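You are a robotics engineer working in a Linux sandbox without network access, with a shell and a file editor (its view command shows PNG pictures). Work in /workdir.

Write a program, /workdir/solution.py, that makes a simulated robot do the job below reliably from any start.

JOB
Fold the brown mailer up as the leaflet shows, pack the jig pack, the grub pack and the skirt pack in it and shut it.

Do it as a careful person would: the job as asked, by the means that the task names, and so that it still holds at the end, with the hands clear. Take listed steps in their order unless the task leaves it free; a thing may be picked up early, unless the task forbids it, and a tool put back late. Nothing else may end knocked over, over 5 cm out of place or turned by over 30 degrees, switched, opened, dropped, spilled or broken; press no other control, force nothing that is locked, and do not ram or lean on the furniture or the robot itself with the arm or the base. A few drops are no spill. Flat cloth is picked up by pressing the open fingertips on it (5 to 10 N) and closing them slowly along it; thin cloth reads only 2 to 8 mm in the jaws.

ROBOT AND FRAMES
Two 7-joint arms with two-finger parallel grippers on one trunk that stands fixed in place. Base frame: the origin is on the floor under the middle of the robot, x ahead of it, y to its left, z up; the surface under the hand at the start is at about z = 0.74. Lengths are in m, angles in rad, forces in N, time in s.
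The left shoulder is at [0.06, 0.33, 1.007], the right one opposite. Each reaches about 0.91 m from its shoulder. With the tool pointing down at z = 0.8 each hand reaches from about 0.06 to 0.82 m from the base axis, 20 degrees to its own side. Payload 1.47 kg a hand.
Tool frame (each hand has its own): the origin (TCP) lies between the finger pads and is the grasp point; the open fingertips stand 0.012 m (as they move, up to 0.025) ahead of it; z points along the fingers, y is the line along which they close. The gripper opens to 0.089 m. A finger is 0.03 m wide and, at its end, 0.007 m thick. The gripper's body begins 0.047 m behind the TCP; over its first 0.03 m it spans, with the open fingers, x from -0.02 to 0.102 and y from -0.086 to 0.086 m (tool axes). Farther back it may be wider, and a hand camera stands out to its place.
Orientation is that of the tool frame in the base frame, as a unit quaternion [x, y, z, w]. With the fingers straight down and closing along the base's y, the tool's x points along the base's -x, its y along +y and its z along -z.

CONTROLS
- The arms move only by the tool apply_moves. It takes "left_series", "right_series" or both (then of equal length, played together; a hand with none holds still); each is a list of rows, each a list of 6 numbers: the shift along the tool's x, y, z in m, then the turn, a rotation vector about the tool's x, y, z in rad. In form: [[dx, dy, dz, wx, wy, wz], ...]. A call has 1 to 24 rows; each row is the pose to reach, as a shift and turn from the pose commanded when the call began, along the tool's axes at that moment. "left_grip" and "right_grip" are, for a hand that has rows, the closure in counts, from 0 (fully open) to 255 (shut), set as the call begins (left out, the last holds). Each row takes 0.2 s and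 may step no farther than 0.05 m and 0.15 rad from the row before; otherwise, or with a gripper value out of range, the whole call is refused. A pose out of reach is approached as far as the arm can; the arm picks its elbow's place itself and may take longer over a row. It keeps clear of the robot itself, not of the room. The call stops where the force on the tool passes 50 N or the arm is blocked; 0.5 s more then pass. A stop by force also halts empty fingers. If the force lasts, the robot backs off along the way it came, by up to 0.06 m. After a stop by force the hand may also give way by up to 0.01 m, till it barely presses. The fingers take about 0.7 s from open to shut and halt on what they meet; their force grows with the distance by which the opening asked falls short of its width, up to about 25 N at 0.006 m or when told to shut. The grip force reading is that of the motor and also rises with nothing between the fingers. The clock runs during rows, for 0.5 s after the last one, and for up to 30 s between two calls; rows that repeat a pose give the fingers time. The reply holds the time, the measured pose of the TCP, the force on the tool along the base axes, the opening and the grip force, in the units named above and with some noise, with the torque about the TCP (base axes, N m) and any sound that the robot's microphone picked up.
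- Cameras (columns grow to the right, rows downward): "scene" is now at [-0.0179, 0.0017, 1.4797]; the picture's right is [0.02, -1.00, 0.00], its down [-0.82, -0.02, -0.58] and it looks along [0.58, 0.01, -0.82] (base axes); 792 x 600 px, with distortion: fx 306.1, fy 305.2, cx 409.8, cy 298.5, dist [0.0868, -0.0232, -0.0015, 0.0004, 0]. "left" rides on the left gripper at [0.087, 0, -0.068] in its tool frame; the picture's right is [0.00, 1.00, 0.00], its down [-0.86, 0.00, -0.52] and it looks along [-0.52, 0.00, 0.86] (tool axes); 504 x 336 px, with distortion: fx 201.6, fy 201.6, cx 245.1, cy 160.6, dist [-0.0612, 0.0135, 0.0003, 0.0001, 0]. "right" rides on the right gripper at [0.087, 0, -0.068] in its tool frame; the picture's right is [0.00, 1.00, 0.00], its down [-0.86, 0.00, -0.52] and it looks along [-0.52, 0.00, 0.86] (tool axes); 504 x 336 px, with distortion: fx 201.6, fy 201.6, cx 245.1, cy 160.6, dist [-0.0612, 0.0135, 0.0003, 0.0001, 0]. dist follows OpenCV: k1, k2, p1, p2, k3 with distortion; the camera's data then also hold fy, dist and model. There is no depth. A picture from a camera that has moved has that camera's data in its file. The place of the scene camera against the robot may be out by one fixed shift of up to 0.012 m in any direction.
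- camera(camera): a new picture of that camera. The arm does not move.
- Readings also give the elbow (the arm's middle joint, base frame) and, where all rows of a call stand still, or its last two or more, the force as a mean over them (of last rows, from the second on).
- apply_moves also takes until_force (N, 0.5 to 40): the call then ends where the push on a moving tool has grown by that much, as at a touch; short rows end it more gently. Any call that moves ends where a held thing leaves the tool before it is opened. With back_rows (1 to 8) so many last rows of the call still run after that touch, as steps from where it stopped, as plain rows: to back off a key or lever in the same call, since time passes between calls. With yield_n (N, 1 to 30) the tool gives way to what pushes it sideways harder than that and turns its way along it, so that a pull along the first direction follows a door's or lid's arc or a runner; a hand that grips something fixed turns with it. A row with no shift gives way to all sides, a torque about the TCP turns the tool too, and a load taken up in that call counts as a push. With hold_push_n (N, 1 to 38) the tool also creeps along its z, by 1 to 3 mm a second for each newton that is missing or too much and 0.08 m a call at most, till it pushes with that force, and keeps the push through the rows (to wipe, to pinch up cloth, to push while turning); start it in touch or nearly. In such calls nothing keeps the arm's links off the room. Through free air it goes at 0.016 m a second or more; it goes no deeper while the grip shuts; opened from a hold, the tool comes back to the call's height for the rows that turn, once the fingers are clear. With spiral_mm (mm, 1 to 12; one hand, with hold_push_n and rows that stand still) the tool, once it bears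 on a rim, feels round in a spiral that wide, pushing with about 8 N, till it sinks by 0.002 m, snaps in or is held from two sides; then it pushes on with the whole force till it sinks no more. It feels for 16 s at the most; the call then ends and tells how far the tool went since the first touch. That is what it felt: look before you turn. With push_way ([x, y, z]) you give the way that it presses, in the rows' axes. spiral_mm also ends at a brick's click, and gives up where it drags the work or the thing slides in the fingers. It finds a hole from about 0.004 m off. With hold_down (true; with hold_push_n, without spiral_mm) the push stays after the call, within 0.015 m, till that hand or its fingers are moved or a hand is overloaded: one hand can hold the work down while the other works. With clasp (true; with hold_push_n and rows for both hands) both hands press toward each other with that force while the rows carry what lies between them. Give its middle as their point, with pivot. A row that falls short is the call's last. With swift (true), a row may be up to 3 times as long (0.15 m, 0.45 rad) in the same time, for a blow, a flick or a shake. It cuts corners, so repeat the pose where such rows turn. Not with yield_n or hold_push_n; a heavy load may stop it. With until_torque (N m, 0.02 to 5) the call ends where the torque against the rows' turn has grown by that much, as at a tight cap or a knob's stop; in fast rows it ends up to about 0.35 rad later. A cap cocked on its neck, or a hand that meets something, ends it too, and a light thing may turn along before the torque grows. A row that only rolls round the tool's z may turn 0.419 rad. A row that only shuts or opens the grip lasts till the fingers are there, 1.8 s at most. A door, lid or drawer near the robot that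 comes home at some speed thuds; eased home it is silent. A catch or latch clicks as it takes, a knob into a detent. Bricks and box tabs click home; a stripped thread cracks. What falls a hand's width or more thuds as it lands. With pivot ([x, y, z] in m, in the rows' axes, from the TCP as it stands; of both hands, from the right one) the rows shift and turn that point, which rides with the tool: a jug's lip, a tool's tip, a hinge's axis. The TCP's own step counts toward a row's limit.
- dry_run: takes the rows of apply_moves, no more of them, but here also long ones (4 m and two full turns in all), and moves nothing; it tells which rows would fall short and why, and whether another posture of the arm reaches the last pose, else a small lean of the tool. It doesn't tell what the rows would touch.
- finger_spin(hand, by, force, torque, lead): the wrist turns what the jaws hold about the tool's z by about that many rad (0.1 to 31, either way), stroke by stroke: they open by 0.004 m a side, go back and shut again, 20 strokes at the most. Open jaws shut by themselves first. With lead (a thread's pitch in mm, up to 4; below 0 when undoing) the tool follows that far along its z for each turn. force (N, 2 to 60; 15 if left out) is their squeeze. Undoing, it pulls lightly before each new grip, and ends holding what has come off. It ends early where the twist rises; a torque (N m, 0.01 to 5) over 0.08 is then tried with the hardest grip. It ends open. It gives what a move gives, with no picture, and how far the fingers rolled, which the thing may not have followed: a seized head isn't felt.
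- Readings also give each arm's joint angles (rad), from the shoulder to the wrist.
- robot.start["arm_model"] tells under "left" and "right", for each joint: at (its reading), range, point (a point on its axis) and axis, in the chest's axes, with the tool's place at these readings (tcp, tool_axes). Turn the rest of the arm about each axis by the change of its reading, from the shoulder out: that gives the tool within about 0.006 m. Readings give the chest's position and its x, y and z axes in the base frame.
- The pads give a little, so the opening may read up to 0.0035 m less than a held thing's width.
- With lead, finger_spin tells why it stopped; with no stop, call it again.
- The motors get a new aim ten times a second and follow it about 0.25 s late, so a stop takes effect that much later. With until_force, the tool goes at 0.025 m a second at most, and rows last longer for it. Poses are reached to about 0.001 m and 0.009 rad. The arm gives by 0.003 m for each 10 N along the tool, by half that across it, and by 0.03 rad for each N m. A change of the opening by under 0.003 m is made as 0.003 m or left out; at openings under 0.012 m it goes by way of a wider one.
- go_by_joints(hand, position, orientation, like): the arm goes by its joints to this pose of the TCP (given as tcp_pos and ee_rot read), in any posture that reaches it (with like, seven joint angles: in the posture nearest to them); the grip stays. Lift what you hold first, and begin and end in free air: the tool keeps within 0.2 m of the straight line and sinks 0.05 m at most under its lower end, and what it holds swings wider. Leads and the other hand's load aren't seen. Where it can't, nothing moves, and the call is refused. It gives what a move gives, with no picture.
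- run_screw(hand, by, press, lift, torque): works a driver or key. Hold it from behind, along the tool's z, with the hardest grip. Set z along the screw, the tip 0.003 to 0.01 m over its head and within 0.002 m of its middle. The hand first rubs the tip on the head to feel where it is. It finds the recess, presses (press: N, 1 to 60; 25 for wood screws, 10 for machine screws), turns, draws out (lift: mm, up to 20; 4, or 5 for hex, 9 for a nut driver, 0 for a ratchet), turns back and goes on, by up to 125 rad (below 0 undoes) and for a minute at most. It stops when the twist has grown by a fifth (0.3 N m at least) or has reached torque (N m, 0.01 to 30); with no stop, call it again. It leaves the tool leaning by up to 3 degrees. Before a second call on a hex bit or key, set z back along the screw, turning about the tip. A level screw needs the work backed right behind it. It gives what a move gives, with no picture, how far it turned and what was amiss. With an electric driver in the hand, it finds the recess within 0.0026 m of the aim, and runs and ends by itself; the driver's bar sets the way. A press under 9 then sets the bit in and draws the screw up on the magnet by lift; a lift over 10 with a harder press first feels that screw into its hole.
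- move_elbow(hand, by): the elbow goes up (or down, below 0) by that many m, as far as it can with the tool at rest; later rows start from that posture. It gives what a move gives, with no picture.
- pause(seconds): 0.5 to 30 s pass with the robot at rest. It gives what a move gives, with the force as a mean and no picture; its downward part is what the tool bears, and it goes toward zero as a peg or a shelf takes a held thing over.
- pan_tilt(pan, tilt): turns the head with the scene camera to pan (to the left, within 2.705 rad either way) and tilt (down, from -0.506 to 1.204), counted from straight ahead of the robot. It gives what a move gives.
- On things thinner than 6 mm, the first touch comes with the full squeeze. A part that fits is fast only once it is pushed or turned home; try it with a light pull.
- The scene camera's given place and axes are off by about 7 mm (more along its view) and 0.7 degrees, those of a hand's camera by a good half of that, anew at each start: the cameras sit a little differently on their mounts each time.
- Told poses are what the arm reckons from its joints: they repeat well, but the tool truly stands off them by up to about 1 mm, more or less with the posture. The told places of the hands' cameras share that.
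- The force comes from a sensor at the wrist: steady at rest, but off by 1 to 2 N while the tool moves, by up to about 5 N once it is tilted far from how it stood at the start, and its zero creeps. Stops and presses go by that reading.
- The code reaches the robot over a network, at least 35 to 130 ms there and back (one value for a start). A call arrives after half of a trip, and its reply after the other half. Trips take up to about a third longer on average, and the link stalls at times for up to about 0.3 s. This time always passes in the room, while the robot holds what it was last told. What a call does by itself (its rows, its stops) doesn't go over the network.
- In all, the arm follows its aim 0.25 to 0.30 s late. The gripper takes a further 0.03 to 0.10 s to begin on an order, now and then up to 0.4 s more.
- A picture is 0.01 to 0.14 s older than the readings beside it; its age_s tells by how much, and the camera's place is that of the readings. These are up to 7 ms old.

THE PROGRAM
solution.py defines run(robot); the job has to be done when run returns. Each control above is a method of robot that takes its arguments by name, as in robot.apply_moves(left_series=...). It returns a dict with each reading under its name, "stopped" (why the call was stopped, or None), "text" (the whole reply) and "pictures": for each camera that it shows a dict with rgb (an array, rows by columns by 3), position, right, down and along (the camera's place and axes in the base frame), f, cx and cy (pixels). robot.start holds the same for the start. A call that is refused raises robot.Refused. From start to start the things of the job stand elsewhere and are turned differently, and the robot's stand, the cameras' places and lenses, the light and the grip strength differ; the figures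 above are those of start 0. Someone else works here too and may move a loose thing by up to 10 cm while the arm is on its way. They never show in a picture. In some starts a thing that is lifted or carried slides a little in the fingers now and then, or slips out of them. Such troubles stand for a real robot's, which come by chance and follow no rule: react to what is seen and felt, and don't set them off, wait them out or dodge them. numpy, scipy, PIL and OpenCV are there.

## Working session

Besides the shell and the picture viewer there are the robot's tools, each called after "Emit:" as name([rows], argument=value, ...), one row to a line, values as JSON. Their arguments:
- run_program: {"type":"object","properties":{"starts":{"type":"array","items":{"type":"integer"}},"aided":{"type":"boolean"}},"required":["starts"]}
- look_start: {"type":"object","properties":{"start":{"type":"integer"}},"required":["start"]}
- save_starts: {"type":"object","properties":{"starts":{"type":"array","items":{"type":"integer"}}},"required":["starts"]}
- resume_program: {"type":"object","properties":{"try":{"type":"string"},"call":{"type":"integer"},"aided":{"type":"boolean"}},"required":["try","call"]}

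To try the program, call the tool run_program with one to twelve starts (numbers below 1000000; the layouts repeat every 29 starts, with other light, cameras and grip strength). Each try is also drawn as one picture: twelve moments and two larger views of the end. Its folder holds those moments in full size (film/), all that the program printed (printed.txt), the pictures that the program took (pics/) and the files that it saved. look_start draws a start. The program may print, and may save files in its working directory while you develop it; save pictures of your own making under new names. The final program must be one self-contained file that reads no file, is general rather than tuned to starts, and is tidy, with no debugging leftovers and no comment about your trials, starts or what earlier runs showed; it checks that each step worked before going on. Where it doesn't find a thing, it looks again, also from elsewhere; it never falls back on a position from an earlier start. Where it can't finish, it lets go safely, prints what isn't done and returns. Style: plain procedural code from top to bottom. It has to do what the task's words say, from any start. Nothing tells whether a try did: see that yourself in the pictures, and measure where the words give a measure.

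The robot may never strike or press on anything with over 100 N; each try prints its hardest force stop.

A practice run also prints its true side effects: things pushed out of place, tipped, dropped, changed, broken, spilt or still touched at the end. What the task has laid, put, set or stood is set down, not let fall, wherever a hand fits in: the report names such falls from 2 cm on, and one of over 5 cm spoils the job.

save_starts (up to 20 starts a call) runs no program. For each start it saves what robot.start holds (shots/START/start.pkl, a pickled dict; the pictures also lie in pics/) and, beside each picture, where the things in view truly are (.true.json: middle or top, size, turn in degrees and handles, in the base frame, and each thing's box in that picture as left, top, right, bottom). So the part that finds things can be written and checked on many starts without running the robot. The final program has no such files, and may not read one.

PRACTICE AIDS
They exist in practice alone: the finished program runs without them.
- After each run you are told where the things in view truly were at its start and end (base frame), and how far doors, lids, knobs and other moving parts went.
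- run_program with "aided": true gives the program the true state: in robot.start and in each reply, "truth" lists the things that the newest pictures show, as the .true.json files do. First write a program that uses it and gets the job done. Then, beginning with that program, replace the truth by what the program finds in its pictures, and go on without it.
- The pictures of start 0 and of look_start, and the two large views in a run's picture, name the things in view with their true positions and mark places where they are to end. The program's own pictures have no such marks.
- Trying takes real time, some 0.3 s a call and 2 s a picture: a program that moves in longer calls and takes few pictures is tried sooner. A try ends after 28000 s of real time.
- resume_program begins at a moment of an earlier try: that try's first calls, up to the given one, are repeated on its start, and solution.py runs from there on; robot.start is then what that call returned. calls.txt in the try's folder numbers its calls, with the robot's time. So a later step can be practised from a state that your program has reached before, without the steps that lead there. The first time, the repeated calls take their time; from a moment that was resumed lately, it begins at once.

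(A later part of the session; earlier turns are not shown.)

```bash
cd /workdir; ls; ls dev; wc -l dev/*; cat dev/lib0.py
```

```text
dev
pics
runs
shots
solution.py
start0
a.png
exp.py
kin.py
lib0.py
m0.png
m1.png
sim.py
vis.py
   9461 dev/a.png
     21 dev/exp.py
     17 dev/kin.py
    118 dev/lib0.py
    121 dev/m0.png
   9106 dev/m1.png
    225 dev/sim.py
     16 dev/vis.py
  19085 total
import numpy as np, cv2, json, os
from scipy.spatial.transform import Rotation as Rot
np.set_printoptions(precision=4,suppress=True,linewidth=200)
HANDS=('left','right')
def unit(v):
    v=np.asarray(v,float); return v/np.linalg.norm(v)
def frame(z,x):
    z=unit(z); x=np.asarray(x,float); x=unit(x-z*(x@z)); return np.column_stack([x,np.cross(z,x),z])
def rotm(a,t):
    K=np.array([[0,-a[2],a[1]],[a[2],0,-a[0]],[-a[1],a[0],0]]); return np.eye(3)+np.sin(t)*K+(1-np.cos(t))*K@K
def rotvec(R): return Rot.from_matrix(R).as_rotvec()
S={}
def fk(h,q):
    M=S['model'][h]; chest=S['chest']
    R=np.eye(3); t=np.zeros(3); P=[];A=[]
    for i in range(7):
        a=unit(M['axis'][i]); p=np.array(M['point'][i])
        P.append(R@p+t+chest); A.append(R@a)
        Ri=rotm(a,q[i]-M['at'][i]); t=t+R@(p-Ri@p); R=R@Ri
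    return R@np.array(M['tcp'])+t+chest, R@np.array(M['tool_axes']).T, np.array(P),np.array(A)
def ik(h,pose,j3=0.0):
    p,R=pose; sg=-1 if h=='left' else 1
    sh=np.array(S['model'][h]['point'][0])+S['chest']
    w=p-0.247*R[:,2]-sh; head=np.arctan2(w[1],w[0])
    q=np.array([sg*head-j3*0.8,0.4,j3,1.7,0,1.0,0])
    _,R0,_,_=fk(h,q); d=R0.T@R; q[6]=sg*np.arctan2(d[1,0],d[0,0])
    free=[0,1,3,4,5,6]
    for it in range(100):
        p0,R0,P,A=fk(h,q); e=np.r_[p-p0,0.3*rotvec(R@R0.T)]
        if np.linalg.norm(e)<1e-4: break
        J=np.vstack([np.cross(A,p0-P).T,0.3*A.T])[:,free]
        dq=J.T@np.linalg.solve(J@J.T+1e-4*np.eye(6),e); q[free]+=dq*min(1,0.3/np.abs(dq).max())
    q[[4,6]]=(q[[4,6]]+np.pi)%(2*np.pi)-np.pi
    return q,np.linalg.norm(e)
def init(robot):
    S['robot']=robot; S['last']=dict(robot.start); S['model']=robot.start.get('arm_model') or MODEL; S['chest']=np.array([0,0,1.007])
    S['cmd']={h:meas(h) for h in HANDS}
def meas(h):
    r=S['last']; return np.array(r[h+'_tcp_pos']),Rot.from_quat(r[h+'_ee_rot']).as_matrix()
def force(h): return np.array(S['last'][h+'_ft_force'])
def note(r):
    S['last']=r
    for k,v in r.items():
        if k not in('text','pictures','truth','stopped','time_s','chest position','chest axes','head pan, tilt') and not k.startswith(('left_','right_')) and 'joints allow' not in k and not k.startswith('stop'): print('   NOTE',k,':',v)
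    if r['stopped']: print('   STOP',r['stopped'][:100])
    return r
def interp(a,b,step=0.045,turn=0.14):
    rv=rotvec(a[1].T@b[1])
    n=int(max(1,np.ceil(np.linalg.norm(b[0]-a[0])/step),np.ceil(np.linalg.norm(rv)/turn)))
    return [(a[0]+(b[0]-a[0])*k/n,a[1]@Rot.from_rotvec(rv*k/n).as_matrix()) for k in range(1,n+1)]
def play(paths,grip={},**kw):
    n=max(len(p) for p in paths.values())
    paths={h:list(p)+[p[-1]]*(n-len(p)) for h,p in paths.items()}
    for i in range(0,n,24):
        a={}
        for h,p in paths.items():
            p0,R0=S['cmd'][h]
            a[h+'_series']=[[float(x) for x in np.r_[R0.T@(q-p0),rotvec(R0.T@R)]] for q,R in p[i:i+24]]
            if h in grip: a[h+'_grip']=int(grip[h])
        r=note(S['robot'].apply_moves(**a,**kw))
        if r['stopped'] or any('out of reach' in k for k in r) or 'hold_push_n' in kw:
            for h in paths: S['cmd'][h]=meas(h)
            return r
        for h,p in paths.items(): S['cmd'][h]=p[i:i+24][-1]
    return r
def go(h,p,R=None,grip=None,step=0.045,rest=0,**kw):
    R=S['cmd'][h][1] if R is None else R
    path=interp(S['cmd'][h],(np.array(p,float),R),step)
    return play({h:path+[path[-1]]*rest},{} if grip is None else {h:grip},**kw)
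def jump(h,p,R,j3=0.0):
    q,e=ik(h,(np.array(p,float),R),j3)
    r=note(S['robot'].go_by_joints(hand=h,position=[float(x) for x in p],orientation=[float(x) for x in Rot.from_matrix(R).as_quat()],like=[float(x) for x in q]))
    S['cmd'][h]=(np.array(p,float),R)
    print('jump',h,q,round(e,4),r[h+'_joint angles'],meas(h)[0]-p)
    return r
def angles(cam='scene'):
    r=S['robot'].camera(camera=cam); out={}
    for t in r.get('truth',[]):
        if 'now' in t: out[t['name'][13:]]=t['now']
        elif t['name']=='brown mailer': out['pose']=(t['centre'],t['yaw'],t['tilt'])
    return out

def tr():
    out={}
    for t in S['last'].get('truth',[]):
        if 'now' in t: out[t['name'][13:]]=t['now']
        elif t['name']=='brown mailer': out['pose']=(t['centre'],t['yaw'],t['tilt'])
    return out
TIP=0.0242
def tipgo(h,p,R=None,**kw):
    R=S['cmd'][h][1] if R is None else R
    return go(h,np.array(p)-TIP*R[:,2],R,**kw)
def mf(h): return np.array(S['last'].get(h+'_mean force',force(h)))
def press(h,F,d=(0,0,-1),k=2500.,mx=0.02,f0=0):
    d=unit(d); tot=0
    for i in range(10):
        f=-(mf(h)-f0)@d
        if f>F*0.88 or tot>=mx: break
        s=min(0.004,(F-f)/k); tot+=s
        go(h,S['cmd'][h][0]+d*s,step=0.002,rest=2)
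    return tot
def tip(h,t=TIP):
    p,R=meas(h); return p+t*R[:,2]
LOG=open('log.txt','w')
def print(*a):
    LOG.write(' '.join(str(x) for x in a)+'\n'); LOG.flush()
import time
def qs(h): return np.array(S['last'][h+'_joint angles'])
def defl(h):
    p,R=meas(h); return np.r_[p-S['cmd'][h][0],rotvec(R@S['cmd'][h][1].T)]
def rec(h):
    print('REC',h,list(map(float,qs(h))),list(map(float,np.round(defl(h),5))),list(map(float,mf(h))),S['last'][h+'_ft_torque'])
def press3(h,F):
    for i in range(8):
        e=np.array([0,0,F])-mf(h); rec(h)
        if abs(e[2])<0.12*F and np.hypot(*e[:2])<1.0: break
        go(h,S['cmd'][h][0]-np.clip(e*[1/2500,1/2500,1/1500],-0.005,0.005),step=0.003,rest=2)
MODEL={'left': {'at': [1.32121, -0.36774, -0.78714, 2.13454, -0.26861, 1.2816, -2.49792], 'range': [[-3.05433, 3.05433], [-2.02458, 2.05949], [-3.05433, 3.05433], [-0.05236, 3.15905], [-3.05433, 3.05433], [-1.65806, 3.10669], [-3.05433, 3.05433]], 'point': [[0.06, 0.33, 0.0], [0.06, 0.33, 0.0], [0.034, 0.4321, 0.2734], [0.0786, 0.4077, 0.2867], [0.37, 0.2135, 0.2611], [0.37, 0.2135, 0.2611], [0.4307, 0.1676, 0.1642]], 'axis': [[0.0, 0.0, -1.0], [0.969, 0.247, 0.0], [0.0888, -0.3484, -0.9331], [0.5207, 0.8149, -0.2547], [-0.7652, 0.5778, 0.2841], [0.6025, 0.7981, -0.0001], [-0.0008, 0.0008, 1.0]], 'slides': [False, False, False, False, False, False, False], 'tcp': [0.4308, 0.1675, 0.0144], 'tool_axes': [[-1.0, 0.003, -0.0008], [0.003, 1.0, -0.0008], [0.0008, -0.0008, -1.0]]}, 'right': {'at': [0.64455, -0.18378, -0.39078, 2.09527, -0.07435, 1.21772, -2.85588], 'range': [[-3.05433, 3.05433], [-2.02458, 2.05949], [-3.05433, 3.05433], [-0.05236, 3.15905], [-3.05433, 3.05433], [-1.65806, 3.10669], [-3.05433, 3.05433]], 'point': [[0.06, -0.33, 0.0], [0.06, -0.33, 0.0], [0.0172, -0.3622, 0.2881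], [0.0674, -0.3495, 0.2969], [0.403, -0.257, 0.251], [0.403, -0.257, 0.251], [0.4759, -0.2356, 0.1539]], 'axis': [[0.0, 0.0, 1.0], [-0.6008, 0.7994, 0.0], [-0.1461, -0.1098, 0.9832], [-0.2561, 0.9641, 0.0696], [0.9003, 0.2641, -0.346], [-0.2816, 0.9595, -0.0001], [-0.0001, -0.0002, -1.0]], 'slides': [False, False, False, False, False, False, False], 'tcp': [0.4759, -0.2356, 0.0041], 'tool_axes': [[-1.0, 0.0002, 0.0001], [0.0002, 1.0, -0.0001], [-0.0001, -0.0002, -1.0]]}}
```

```bash
cd /workdir; cat dev/exp.py; cat dev/vis.py; cat /tmp/t.py
```

```text
def run(robot):
    init(robot); t0=time.time()
    robot.camera(camera='scene'); S['last']=robot.pause(seconds=0.5)
    C=np.r_[tr()['pose'][0][:2],0.74]
    v=0.075
    H=C+[-0.0665,v,0.0015]
    Rl=frame([0.45,-0.35,-0.85],[0,1,0])
    def pos(th,r=0.055):
        t=np.radians(th); return H+r*np.array([-np.cos(t),0,np.sin(t)])+0.008*np.array([-np.sin(t),0,-np.cos(t)])
    S['cmd']['left']=(pos(130)-TIP*Rl[:,2],Rl)
    def to(a,b):
        play({'left':[(pos(x)-TIP*Rl[:,2],Rl) for x in np.linspace(a,b,8)[1:]]}); return tr().get('front wall')
    for T in (5,10,15,30,60,120):
        t1=time.time()
        while T>0: S['last']=robot.pause(seconds=min(30,T)); T-=30
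        print(S['last']['time_s'],tr().get('front wall'),mf('left'),'real',time.time()-t1,'rest',to(130,50)); to(50,130)
    to(130,50)
    for i in range(3):
        S['last']=robot.pause(seconds=30); print(tr().get('front wall'))
    print('to 92',to(50,92),'rest',to(92,50))
    print('real',time.time()-t0,S['last']['time_s'])
import cv2,json,numpy as np,glob
def load(f):
    c=json.load(open(f.replace('.png','.json'))); c={k:(np.array(v) if isinstance(v,list) else v) for k,v in c.items()}
    c['rgb']=cv2.imread(f)[:,:,::-1].copy(); return c
def project(c,P):
    d=np.asarray(P,float)-c['position']; z=d@c['along']; x=d@c['right']/z; y=d@c['down']/z
    k1,k2,p1,p2,k3=c['dist']; r2=x*x+y*y; g=1+k1*r2+k2*r2**2+k3*r2**3
    xd=x*g+2*p1*x*y+p2*(r2+2*x*x); yd=y*g+p1*(r2+2*y*y)+2*p2*x*y
    uv=np.stack([c['cx']+c['f']*xd,c['cy']+c['fy']*yd],-1)
    uv[(z<=0.01)|(r2>3.2)]=-1e4
    return uv
def ortho(c,x0,x1,y0,y1,z,res):
    xs=np.arange(x1,x0,-res); ys=np.arange(y1,y0,-res)
    X,Y=np.meshgrid(xs,ys,indexing='ij'); P=np.stack([X,Y,np.full_like(X,z)],-1)
    uv=project(c,P).astype(np.float32)
    return cv2.remap(c['rgb'],uv[...,0],uv[...,1],cv2.INTER_CUBIC),uv
import sys,time; sys.path.insert(0,'/workdir/dev')
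from sim import *
r=Robot(dict(box=(0.476,0.17,-90),board=(0.446,-0.263,-42)))
t=time.time(); r.apply_moves(left_series=[[0,0,0.04*k,0,0,0] for k in range(1,6)],left_grip=255,right_series=[[0,0.02*k,0.04*k,0,0,0] for k in range(1,6)]); print(time.time()-t,r.d.time,r.reply()['left_width'],r.touched())
t=time.time(); r.view=[dict(az=20,el=25),dict(az=0,el=5),dict(az=90,el=80,dist=0.9)]; r.snap(); print(time.time()-t); r.sheet('/workdir/dev/m0.png',3)
```

View /workdir/start0/pics/000_scene.png

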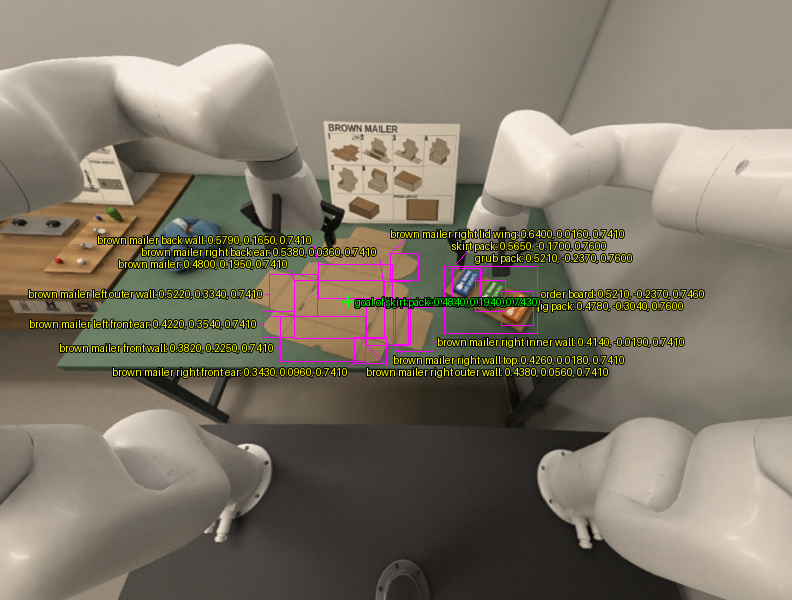

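```bash
cd /workdir; ls pics | head; ls shots/1 shots/1/pics; cat shots/1/pics/000_scene.true.json | head -c 3500; echo; ls runs; ls runs/024_start1 runs/024_start1/pics; cat runs/024_start1/calls.txt | cut -c1-150 | tail -30
```

```text
shots/1:
pics
start.pkl

shots/1/pics:
000_left.json
000_left.png
000_left.true.json
000_right.json
000_right.png
000_right.true.json
000_scene.json
000_scene.png
000_scene.true.json
{"time_s": 0.0, "things": [{"name": "brown mailer", "centre": [0.476, 0.17, 0.741], "size": [0.216, 0.133, 0.003], "yaw": -90.0, "tilt": 0, "foot_top_z": [0.74, 0.743], "box": [271, 269, 365, 320]}, {"name": "jig pack", "centre": [0.393, -0.323, 0.76], "size": [0.095, 0.046, 0.016], "yaw": -45.0, "tilt": 0, "foot_top_z": [0.752, 0.768], "box": [509, 287, 549, 327]}, {"name": "brown mailer inside", "top": [0.48, 0.17, 0.743], "size": [0.172, 0.106], "yaw": -90.0}, {"name": "grub pack", "centre": [0.446, -0.263, 0.76], "size": [0.095, 0.046, 0.016], "yaw": -42.0, "tilt": 0, "foot_top_z": [0.752, 0.768], "box": [480, 270, 518, 309]}, {"name": "skirt pack", "centre": [0.499, -0.204, 0.76], "size": [0.095, 0.046, 0.016], "yaw": -38.0, "tilt": 0, "foot_top_z": [0.752, 0.768], "box": [453, 255, 489, 292]}, {"name": "order board", "centre": [0.446, -0.263, 0.746], "size": [0.12, 0.24, 0.012], "yaw": -42.0, "tilt": 0, "foot_top_z": [0.74, 0.752], "box": [443, 253, 556, 337]}, {"name": "brown mailer front wall", "centre": [0.373, 0.17, 0.741], "moves": "turns", "axis": [0.0, 1.0, 0.0], "pivot": [0.409, 0.17, 0.741], "now": 0.0, "shut_open": [90.0, 0.0], "box": [267, 313, 364, 348]}, {"name": "brown mailer right front ear", "centre": [0.374, 0.035, 0.741], "handles": [[0.378, 0.011, 0.741]], "moves": "turns", "axis": [-1.0, 0.0, 0.0], "pivot": [0.372, 0.065, 0.741], "now":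 -0.0, "shut_open": [90.0, 0.0], "box": [364, 313, 391, 341]}, {"name": "brown mailer left front ear", "centre": [0.374, 0.305, 0.741], "handles": [[0.378, 0.33, 0.741]], "moves": "turns", "axis": [1.0, 0.0, 0.0], "pivot": [0.372, 0.275, 0.741], "now": -0.0, "shut_open": [90.0, 0.0], "box": [239, 320, 272, 347]}, {"name": "brown mailer back wall", "centre": [0.579, 0.17, 0.741], "moves": "turns", "axis": [0.0, -1.0, 0.0], "pivot": [0.542, 0.17, 0.741], "now": -0.0, "shut_open": [90.0, 0.0], "box": [279, 247, 364, 274]}, {"name": "brown mailer right outer wall", "centre": [0.476, 0.025, 0.741], "moves": "turns", "axis": [-1.0, 0.0, 0.0], "pivot": [0.476, 0.062, 0.741], "now": 0.0, "shut_open": [90.0, 0.0], "box": [365, 267, 397, 314]}, {"name": "brown mailer left outer wall", "centre": [0.476, 0.315, 0.741], "moves": "turns", "axis": [1.0, 0.0, 0.0], "pivot": [0.476, 0.278, 0.741], "now": 0.0, "shut_open": [90.0, 0.0], "box": [237, 272, 278, 322]}, {"name": "brown mailer right inner wall", "centre": [0.476, -0.054, 0.741], "handles": [[0.476, -0.082, 0.741]], "moves": "turns", "axis": [-1.0, 0.0, 0.0], "pivot": [0.476, -0.018, 0.741], "now": 0.0, "shut_open": [90.0, 0.0], "box": [396, 268, 428, 311]}, {"name": "brown mailer right wall top", "centre": [0.476, -0.015, 0.741], "moves": "turns", "axis": [-1.0, 0.0, 0.0], "pivot": [0.476, -0.011, 0.741], "now": 0.0, "shut_open": [90.0, 0.0], "box": [393, 268, 399, 311]}, {"name": "brown mailer left wall top", "centre": [0.476, 0.355, 0.741], "moves": "turns", "axis": [1.0, 0.0, 0.0], "pivot": [0.476, 0.351, 0.741], "now": 0.0, "shut_open": [90.0, 0.0], "box": [234, 276, 247, 320]}, {"name": "brown mailer right back ear", "centre": [0.578, 0.035, 0.741], "handles": [[0.574, 0.011, 0.741]], "moves": "turns", "axis": [-1.0, 0.0,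 0.0], "pivot": [0.58, 0.065, 0.741], "now": 0.0, "shut_open": [90.0, 0.0], "box": [363, 248, 387, 268]}]}
002_start1
003_start1
004_start1
005_start1
006_start1
007_start1
008_start1
009_start1
010_start1
011_start1
012_start1
013_start1
014_start1
015_start1
016_start1
017_start1
018_start1
019_start1
020_start1
021_start1
022_start1
023_start1
024_start1
025_start1
runs/024_start1:
calls.txt
film
film.png
log.txt
pics
printed.txt
solution.py

runs/024_start1/pics:
114_scene.json
114_scene.png
127_left.json
127_left.png
128_scene.json
128_scene.png
99 201.2 s camera
100 202.1 s apply_moves
101 203.2 s apply_moves
102 205.2 s apply_moves
103 207.1 s apply_moves
104 208.9 s apply_moves
105 210.8 s apply_moves
106 212.4 s apply_moves
107 213.9 s apply_moves
108 215.1 s apply_moves
109 216.8 s apply_moves
110 218.4 s apply_moves
111 220.1 s apply_moves
112 221.7 s apply_moves
113 222.8 s apply_moves
114 224.0 s apply_moves
115 225.2 s apply_moves
116 226.9 s apply_moves
117 227.8 s apply_moves
118 229.2 s apply_moves
119 230.5 s apply_moves
120 231.5 s apply_moves
121 232.6 s apply_moves
122 233.6 s apply_moves
123 234.9 s apply_moves
124 236.1 s apply_moves
125 237.4 s apply_moves
126 238.6 s apply_moves
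127 240.3 s apply_moves
128 241.9 s apply_moves
```

View /workdir/dev/m0.png

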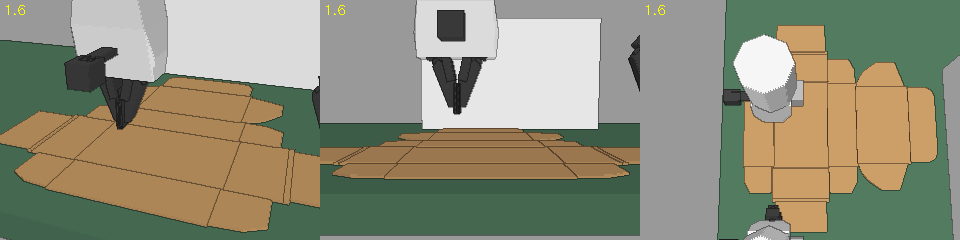

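```bash
cd /workdir; ls runs/002_start1/pics runs/003_start1/pics; cat runs/024_start1/solution.py | sed -n '118,230p' | cut -c1-220; cat runs/024_start1/log.txt | cut -c1-330 | tail -45
```

```text
runs/002_start1/pics:
000_left.json
000_left.png
000_right.json
000_right.png
000_scene.json
000_scene.png
003_right.json
003_right.png
006_right.json
006_right.png
008_right.json
008_right.png
009_scene.json
009_scene.png

runs/003_start1/pics:
000_left.json
000_left.png
000_right.json
000_right.png
000_scene.json
000_scene.png
003_left.json
003_left.png
006_left.json
006_left.png
009_left.json
009_left.png
012_left.json
012_left.png
014_left.json
014_left.png
016_left.json
016_left.png
018_left.json
018_left.png
021_left.json
021_left.png
023_left.json
023_left.png
025_left.json
025_left.png
029_right.json
029_right.png
031_right.json
031_right.png
037_right.json
037_right.png
MODEL={'left': {'at': [1.32121, -0.36774, -0.78714, 2.13454, -0.26861, 1.2816, -2.49792], 'range': [[-3.05433, 3.05433], [-2.02458, 2.05949], [-3.05433, 3.05433], [-0.05236, 3.15905], [-3.05433, 3.05433], [-1.65806, 3.10
def tipz(w):
    s=(w/2+0.026-0.035)/0.055
    return 0.0591+0.055*np.sqrt(1-s*s)+0.061-0.150
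def counts(w): return int(np.interp(w,[0,0.0024,0.0056,0.0095,0.0156,0.0257,0.0367,0.0467,0.0576,0.0677,0.0789,0.0888],[255,250,240,230,210,180,150,120,90,60,30,0]))
def run(robot):
    init(robot); t0=time.time()
    robot.camera(camera='scene'); S['last']=robot.pause(seconds=0.5)
    S['cmd']['left']=meas('left')
    C=np.r_[tr()['pose'][0][:2],0.74]
    # holder to the right half
    go('right',meas('right')[0]+[0,0,0.03]); S['cmd']['right']=meas('right')
    Rr=frame([0,0.5,-0.85],[0,1,0])
    tipgo('right',C+[0.0,-0.06,0.025],Rr); tipgo('right',C+[0,-0.06,0.011],Rr,step=0.005,rest=2); press3('right',20)
    go('left',meas('left')[0]+[-0.01,0.03,0.10])
    Rl=frame([0,0,-1],[1,0,0])
    jump('left',C+[-0.125,0.125,0.14],Rl)
    robot.camera(camera='left');robot.camera(camera='scene')
    K=C+[-0.0665,0.105,0.035]
    def ear(a,r=0.043):
        a=np.radians(a); d=np.array([np.sin(a),np.cos(a),0]); n=np.array([np.cos(a),-np.sin(a),0])
        return K+r*d-n*(0.0015+max(0.016*abs(n[0])+0.007*abs(n[1]),0.008*abs(n[0])+0.02*abs(n[1])))
    tipgo('left',ear(-48)+[0,0,0.06]); tipgo('left',ear(-48))
    def show(tag): 
        t=tr(); print(tag,tip('left')-C,mf('left'),{k:v for k,v in t.items() if 'left' in k or k in('pose','front wall')},mf('right'),S['last']['left_width'])
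    a0=-48
    for a in (0,40,80,120,150,165,175,150,120,90,60):
        path=[(ear(x)-TIP*Rl[:,2],Rl) for x in np.linspace(a0,a,int(abs(a-a0)/12)+2)[1:]]
        play({'left':path+[path[-1]]*2}); a0=a; show(a)
    tipgo('left',ear(60)+[0,0,0.07])
    # side flap
    Rl=frame([0,-0.1,-1],[1,0,0]); w=0.037
    def tcp(p,R,w,side): return p-tipz(w)*R[:,2]-side*w/2*R[:,1]*np.sign(R[1,1])
    def tg(p,R=Rl,w=w,side=1,**kw):
        go('left',tcp(C+p,R,w,side),R,grip=counts(w),**kw); return meas('left')[0]-tcp(C,R,w,side)
    tg([0,0.265,0.10]); tg([0,0.265,0.015],rest=1)
    m=tg([0,0.265,-0.0012],step=0.006,rest=2); print(m,mf('left'))
    z=m[2]+0.0002
    tg([0,0.265,z])
    for v in (0.260,0.258,0.257,0.256,0.255):
        m=tg([0,v,z],step=0.002,rest=1); print(m,mf('left'))
        if mf('left')[1]>3.5: break
    L=v-0.108
    for th in (4,8,14,20,30,40):
        t=np.radians(th); m=tg([0,0.108+(L-0.001*min(1,th/14))*np.cos(t),z+L*np.sin(t)],step=0.008,rest=1); show(th)
    if tr().get('left outer wall',0)<10: return
    for th,d in ((55,0.008),(70,0.016),(88,0.02)):
        t=np.radians(th); m=tg([0,0.1095+0.15*np.cos(t),0.15*np.sin(t)-d],step=0.012,rest=2); show(th)
    for ph in (15,30,45,60,80):
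        t=np.radians(ph); R=frame([0,-0.1-0.3*ph/80,-1],[1,0,0])
        m=tg([0,0.1065-0.057*np.sin(t)+0.0015*np.cos(t),0.078+0.057*np.cos(t)+0.0015*np.sin(t)],R,step=0.012,rest=2); show(('roll',ph))
    robot.camera(camera='left');robot.camera(camera='right');robot.camera(camera='scene')
    print('real',time.time()-t0,S['last']['time_s'],S['cmd'])
REC right [0.503, 0.585, 0.264, 1.97, 0.82, 0.353, -1.614] [-0.0002, 0.00047, 0.00114, 0.00214, 0.00136, 0.00037] [0.09, 0.3, 0.42] [-0.09, 0.02, 0.01]
REC right [0.501, 0.592, 0.267, 1.967, 0.822, 0.349, -1.618] [0.00016, 0.00095, 0.00424, 0.00177, -0.00099, -0.00174] [-1.13, -0.78, 5.53] [-0.12, 0.08, 0.03]
REC right [0.522, 0.593, 0.244, 1.96, 0.853, 0.354, -1.642] [0.00192, 0.00206, 0.00924, 0.00487, -0.00409, -0.00111] [-1.87, -1.33, 12.22] [-0.13, 0.11, 0.02]
REC right [0.518, 0.593, 0.25, 1.962, 0.855, 0.349, -1.648] [0.00266, 0.00259, 0.01414, 0.00797, -0.00719, -0.00049] [-4.31, -3.67, 20.5] [-0.2, 0.17, 0.02]
REC right [0.513, 0.593, 0.257, 1.967, 0.864, 0.34, -1.658] [0.00419, 0.00396, 0.01381, 0.0107, -0.01265, -0.00198] [-1.15, -0.91, 18.83] [-0.14, 0.07, 0.03]
REC right [0.511, 0.593, 0.26, 1.967, 0.869, 0.337, -1.663] [0.00465, 0.00423, 0.01459, 0.01244, -0.01365, -0.00372] [-0.19, 0.91, 17.98] [-0.07, 0.04, 0.01]
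jump left [ 0.1149 -0.4874  0.      2.7659  0.0001  0.8631  0.1149] 0.0001 [0.113, -0.483, 0.003, 2.761, 0.0, 0.866, 0.117] [ 0.0002 -0.0002  0.    ]
0 [-0.0838  0.1487  0.0349] [-0.08  0.59  0.16] {'pose': ([0.478, 0.171, 0.741], -90.0, 0), 'left front ear': -1.4, 'front wall': 90.9, 'left outer wall': 0.0, 'left wall top': -0.0, 'left inner wall': -0.0, 'left back ear': 0.0} [-0.09  0.83 18.01] 0.0
40 [-0.0552  0.1513  0.0353] [-0.76  0.73  0.44] {'pose': ([0.478, 0.171, 0.741], -90.0, 0), 'left front ear': 33.1, 'left outer wall': 0.0, 'left wall top': -0.0, 'front wall': 92.7, 'left inner wall': -0.0, 'left back ear': 0.0} [-0.05  0.83 18.  ] 0.0
80 [-0.0285  0.1345  0.0354] [-0.75  1.39  0.01] {'pose': ([0.48, 0.17, 0.741], -91.0, 0), 'left front ear': 68.6, 'left outer wall': -0.0, 'left wall top': 0.1, 'front wall': 92.1, 'left inner wall': 0.1, 'left back ear': 0.0} [ 0.56  0.19 17.94] 0.0
120 [-0.0185  0.1039  0.0358] [0.28 1.45 0.45] {'pose': ([0.48, 0.17, 0.741], -91.0, 0), 'left front ear': 112.5, 'left outer wall': -0.0, 'front wall': 91.8, 'left wall top': 0.1, 'left inner wall': 0.1, 'left back ear': 0.0} [ 0.58  0.12 18.02] 0.0
150 [-0.0289  0.0769  0.0355] [0.56 1.13 0.92] {'pose': ([0.48, 0.17, 0.741], -91.0, 0), 'left front ear': 146.7, 'front wall': 84.5, 'left outer wall': -0.0, 'left wall top': 0.1, 'left back ear': 0.0, 'left inner wall': 0.1} [ 0.6   0.15 17.95] 0.0
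165 [-0.0371  0.0679  0.0354] [1.04 0.9  0.5 ] {'pose': ([0.48, 0.17, 0.741], -91.0, 0), 'left front ear': 159.4, 'front wall': 81.6, 'left outer wall': -0.0, 'left wall top': 0.1, 'left back ear': 0.0, 'left inner wall': 0.1} [ 0.57  0.11 17.97] 0.0
175 [-0.0454  0.0637  0.0349] [0.84 0.68 0.12] {'pose': ([0.48, 0.17, 0.741], -91.0, 0), 'left front ear': 170.4, 'front wall': 81.6, 'left outer wall': -0.0, 'left wall top': 0.1, 'left back ear': 0.0, 'left inner wall': 0.1} [ 0.57  0.13 17.98] 0.0
150 [-0.0289  0.0775  0.0355] [ 0.92  0.63 -0.09] {'pose': ([0.48, 0.17, 0.741], -91.0, 0), 'left front ear': 144.3, 'front wall': 81.6, 'left outer wall': -0.0, 'left wall top': 0.1, 'left back ear': 0.0, 'left inner wall': 0.1} [ 0.53  0.11 18.  ] 0.0
120 [-0.0176  0.1035  0.0349] [ 0.15  0.48 -0.04] {'pose': ([0.48, 0.17, 0.741], -91.0, 0), 'left front ear': 108.7, 'left outer wall': -0.0, 'left wall top': 0.1, 'front wall': 81.6, 'left inner wall': 0.1, 'left back ear': 0.0} [ 0.55  0.15 17.99] 0.0
90 [-0.024   0.1262  0.0349] [0.02 0.41 0.44] {'pose': ([0.48, 0.17, 0.741], -91.0, 0), 'left front ear': 90.5, 'left outer wall': -0.0, 'left wall top': 0.1, 'front wall': 81.6, 'left inner wall': 0.0, 'left back ear': 0.0} [ 0.6   0.19 18.02] 0.0
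60 [-0.0412  0.1462  0.0353] [0.25 0.21 0.24] {'pose': ([0.48, 0.17, 0.741], -91.0, 0), 'left front ear': 90.5, 'left outer wall': -0.0, 'left wall top': 0.1, 'front wall': 81.6, 'left inner wall': 0.0, 'left back ear': 0.0} [ 0.6   0.19 18.05] 0.0
[0.     0.2655 0.0005] [-0.94  0.04  2.65]
[-0.0004  0.2601  0.0008] [0.4 0.3 0.2]
[-0.0007  0.258   0.001 ] [0.3 0.5 0.2]
[-0.0002  0.2575  0.0012] [-0.8  1.9  0.3]
[-0.0002  0.2572  0.0015] [0.2 3.1 0.1]
[-0.0002  0.257   0.0016] [-0.1  4.8  0. ]
4 [-0.0004  0.238   0.0135] [-0.2  4.1  0.2] {'pose': ([0.48, 0.17, 0.741], -91.0, 0), 'left inner wall': 1.9, 'left wall top': 2.0, 'front wall': 81.6, 'left outer wall': 2.1, 'left front ear': 90.5, 'left back ear': 0.0} [ 0.4  0.1 18.1] 0.0376
8 [-0.0003  0.2363  0.0236] [-0.1  4.   0.2] {'pose': ([0.48, 0.17, 0.741], -91.0, 0), 'left inner wall': 3.9, 'left wall top': 4.1, 'front wall': 81.6, 'left outer wall': 4.0, 'left front ear': 90.5, 'left back ear': 0.0} [ 0.5  0.1 18. ] 0.0376
14 [-0.0006  0.2325  0.0386] [0.1 4.  0.6] {'pose': ([0.48, 0.17, 0.741], -91.0, 0), 'left inner wall': 7.0, 'left wall top': 7.4, 'front wall': 81.6, 'left outer wall': 6.8, 'left front ear': 90.5, 'left back ear': 0.0} [ 0.4  0.  18.1] 0.0376
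20 [-0.0003  0.2278  0.0534] [0.4 3.1 0.6] {'pose': ([0.48, 0.17, 0.741], -91.0, 0), 'left inner wall': 8.1, 'left wall top': 8.7, 'front wall': 81.6, 'left outer wall': 11.5, 'left front ear': 90.5, 'left back ear': 0.0} [ 0.5  0.2 17.9] 0.0372
30 [-0.0003  0.2161  0.0766] [-0.1  0.6  0.5] {'pose': ([0.48, 0.17, 0.741], -91.0, 0), 'left inner wall': 0.7, 'front wall': 81.6, 'left wall top': 0.4, 'left outer wall': 0.6, 'left front ear': 90.5, 'left back ear': 0.0} [ 0.4  0.1 18.1] 0.0367
40 [-0.0004  0.2014  0.0975] [ 0.1  0.4 -0.1] {'pose': ([0.48, 0.17, 0.741], -91.0, 0), 'front wall': 81.6, 'left inner wall': 0.7, 'left wall top': 0.4, 'left front ear': 90.5, 'left outer wall': 0.6, 'left back ear': 0.0} [ 0.3  0.  17.9] 0.0367
```

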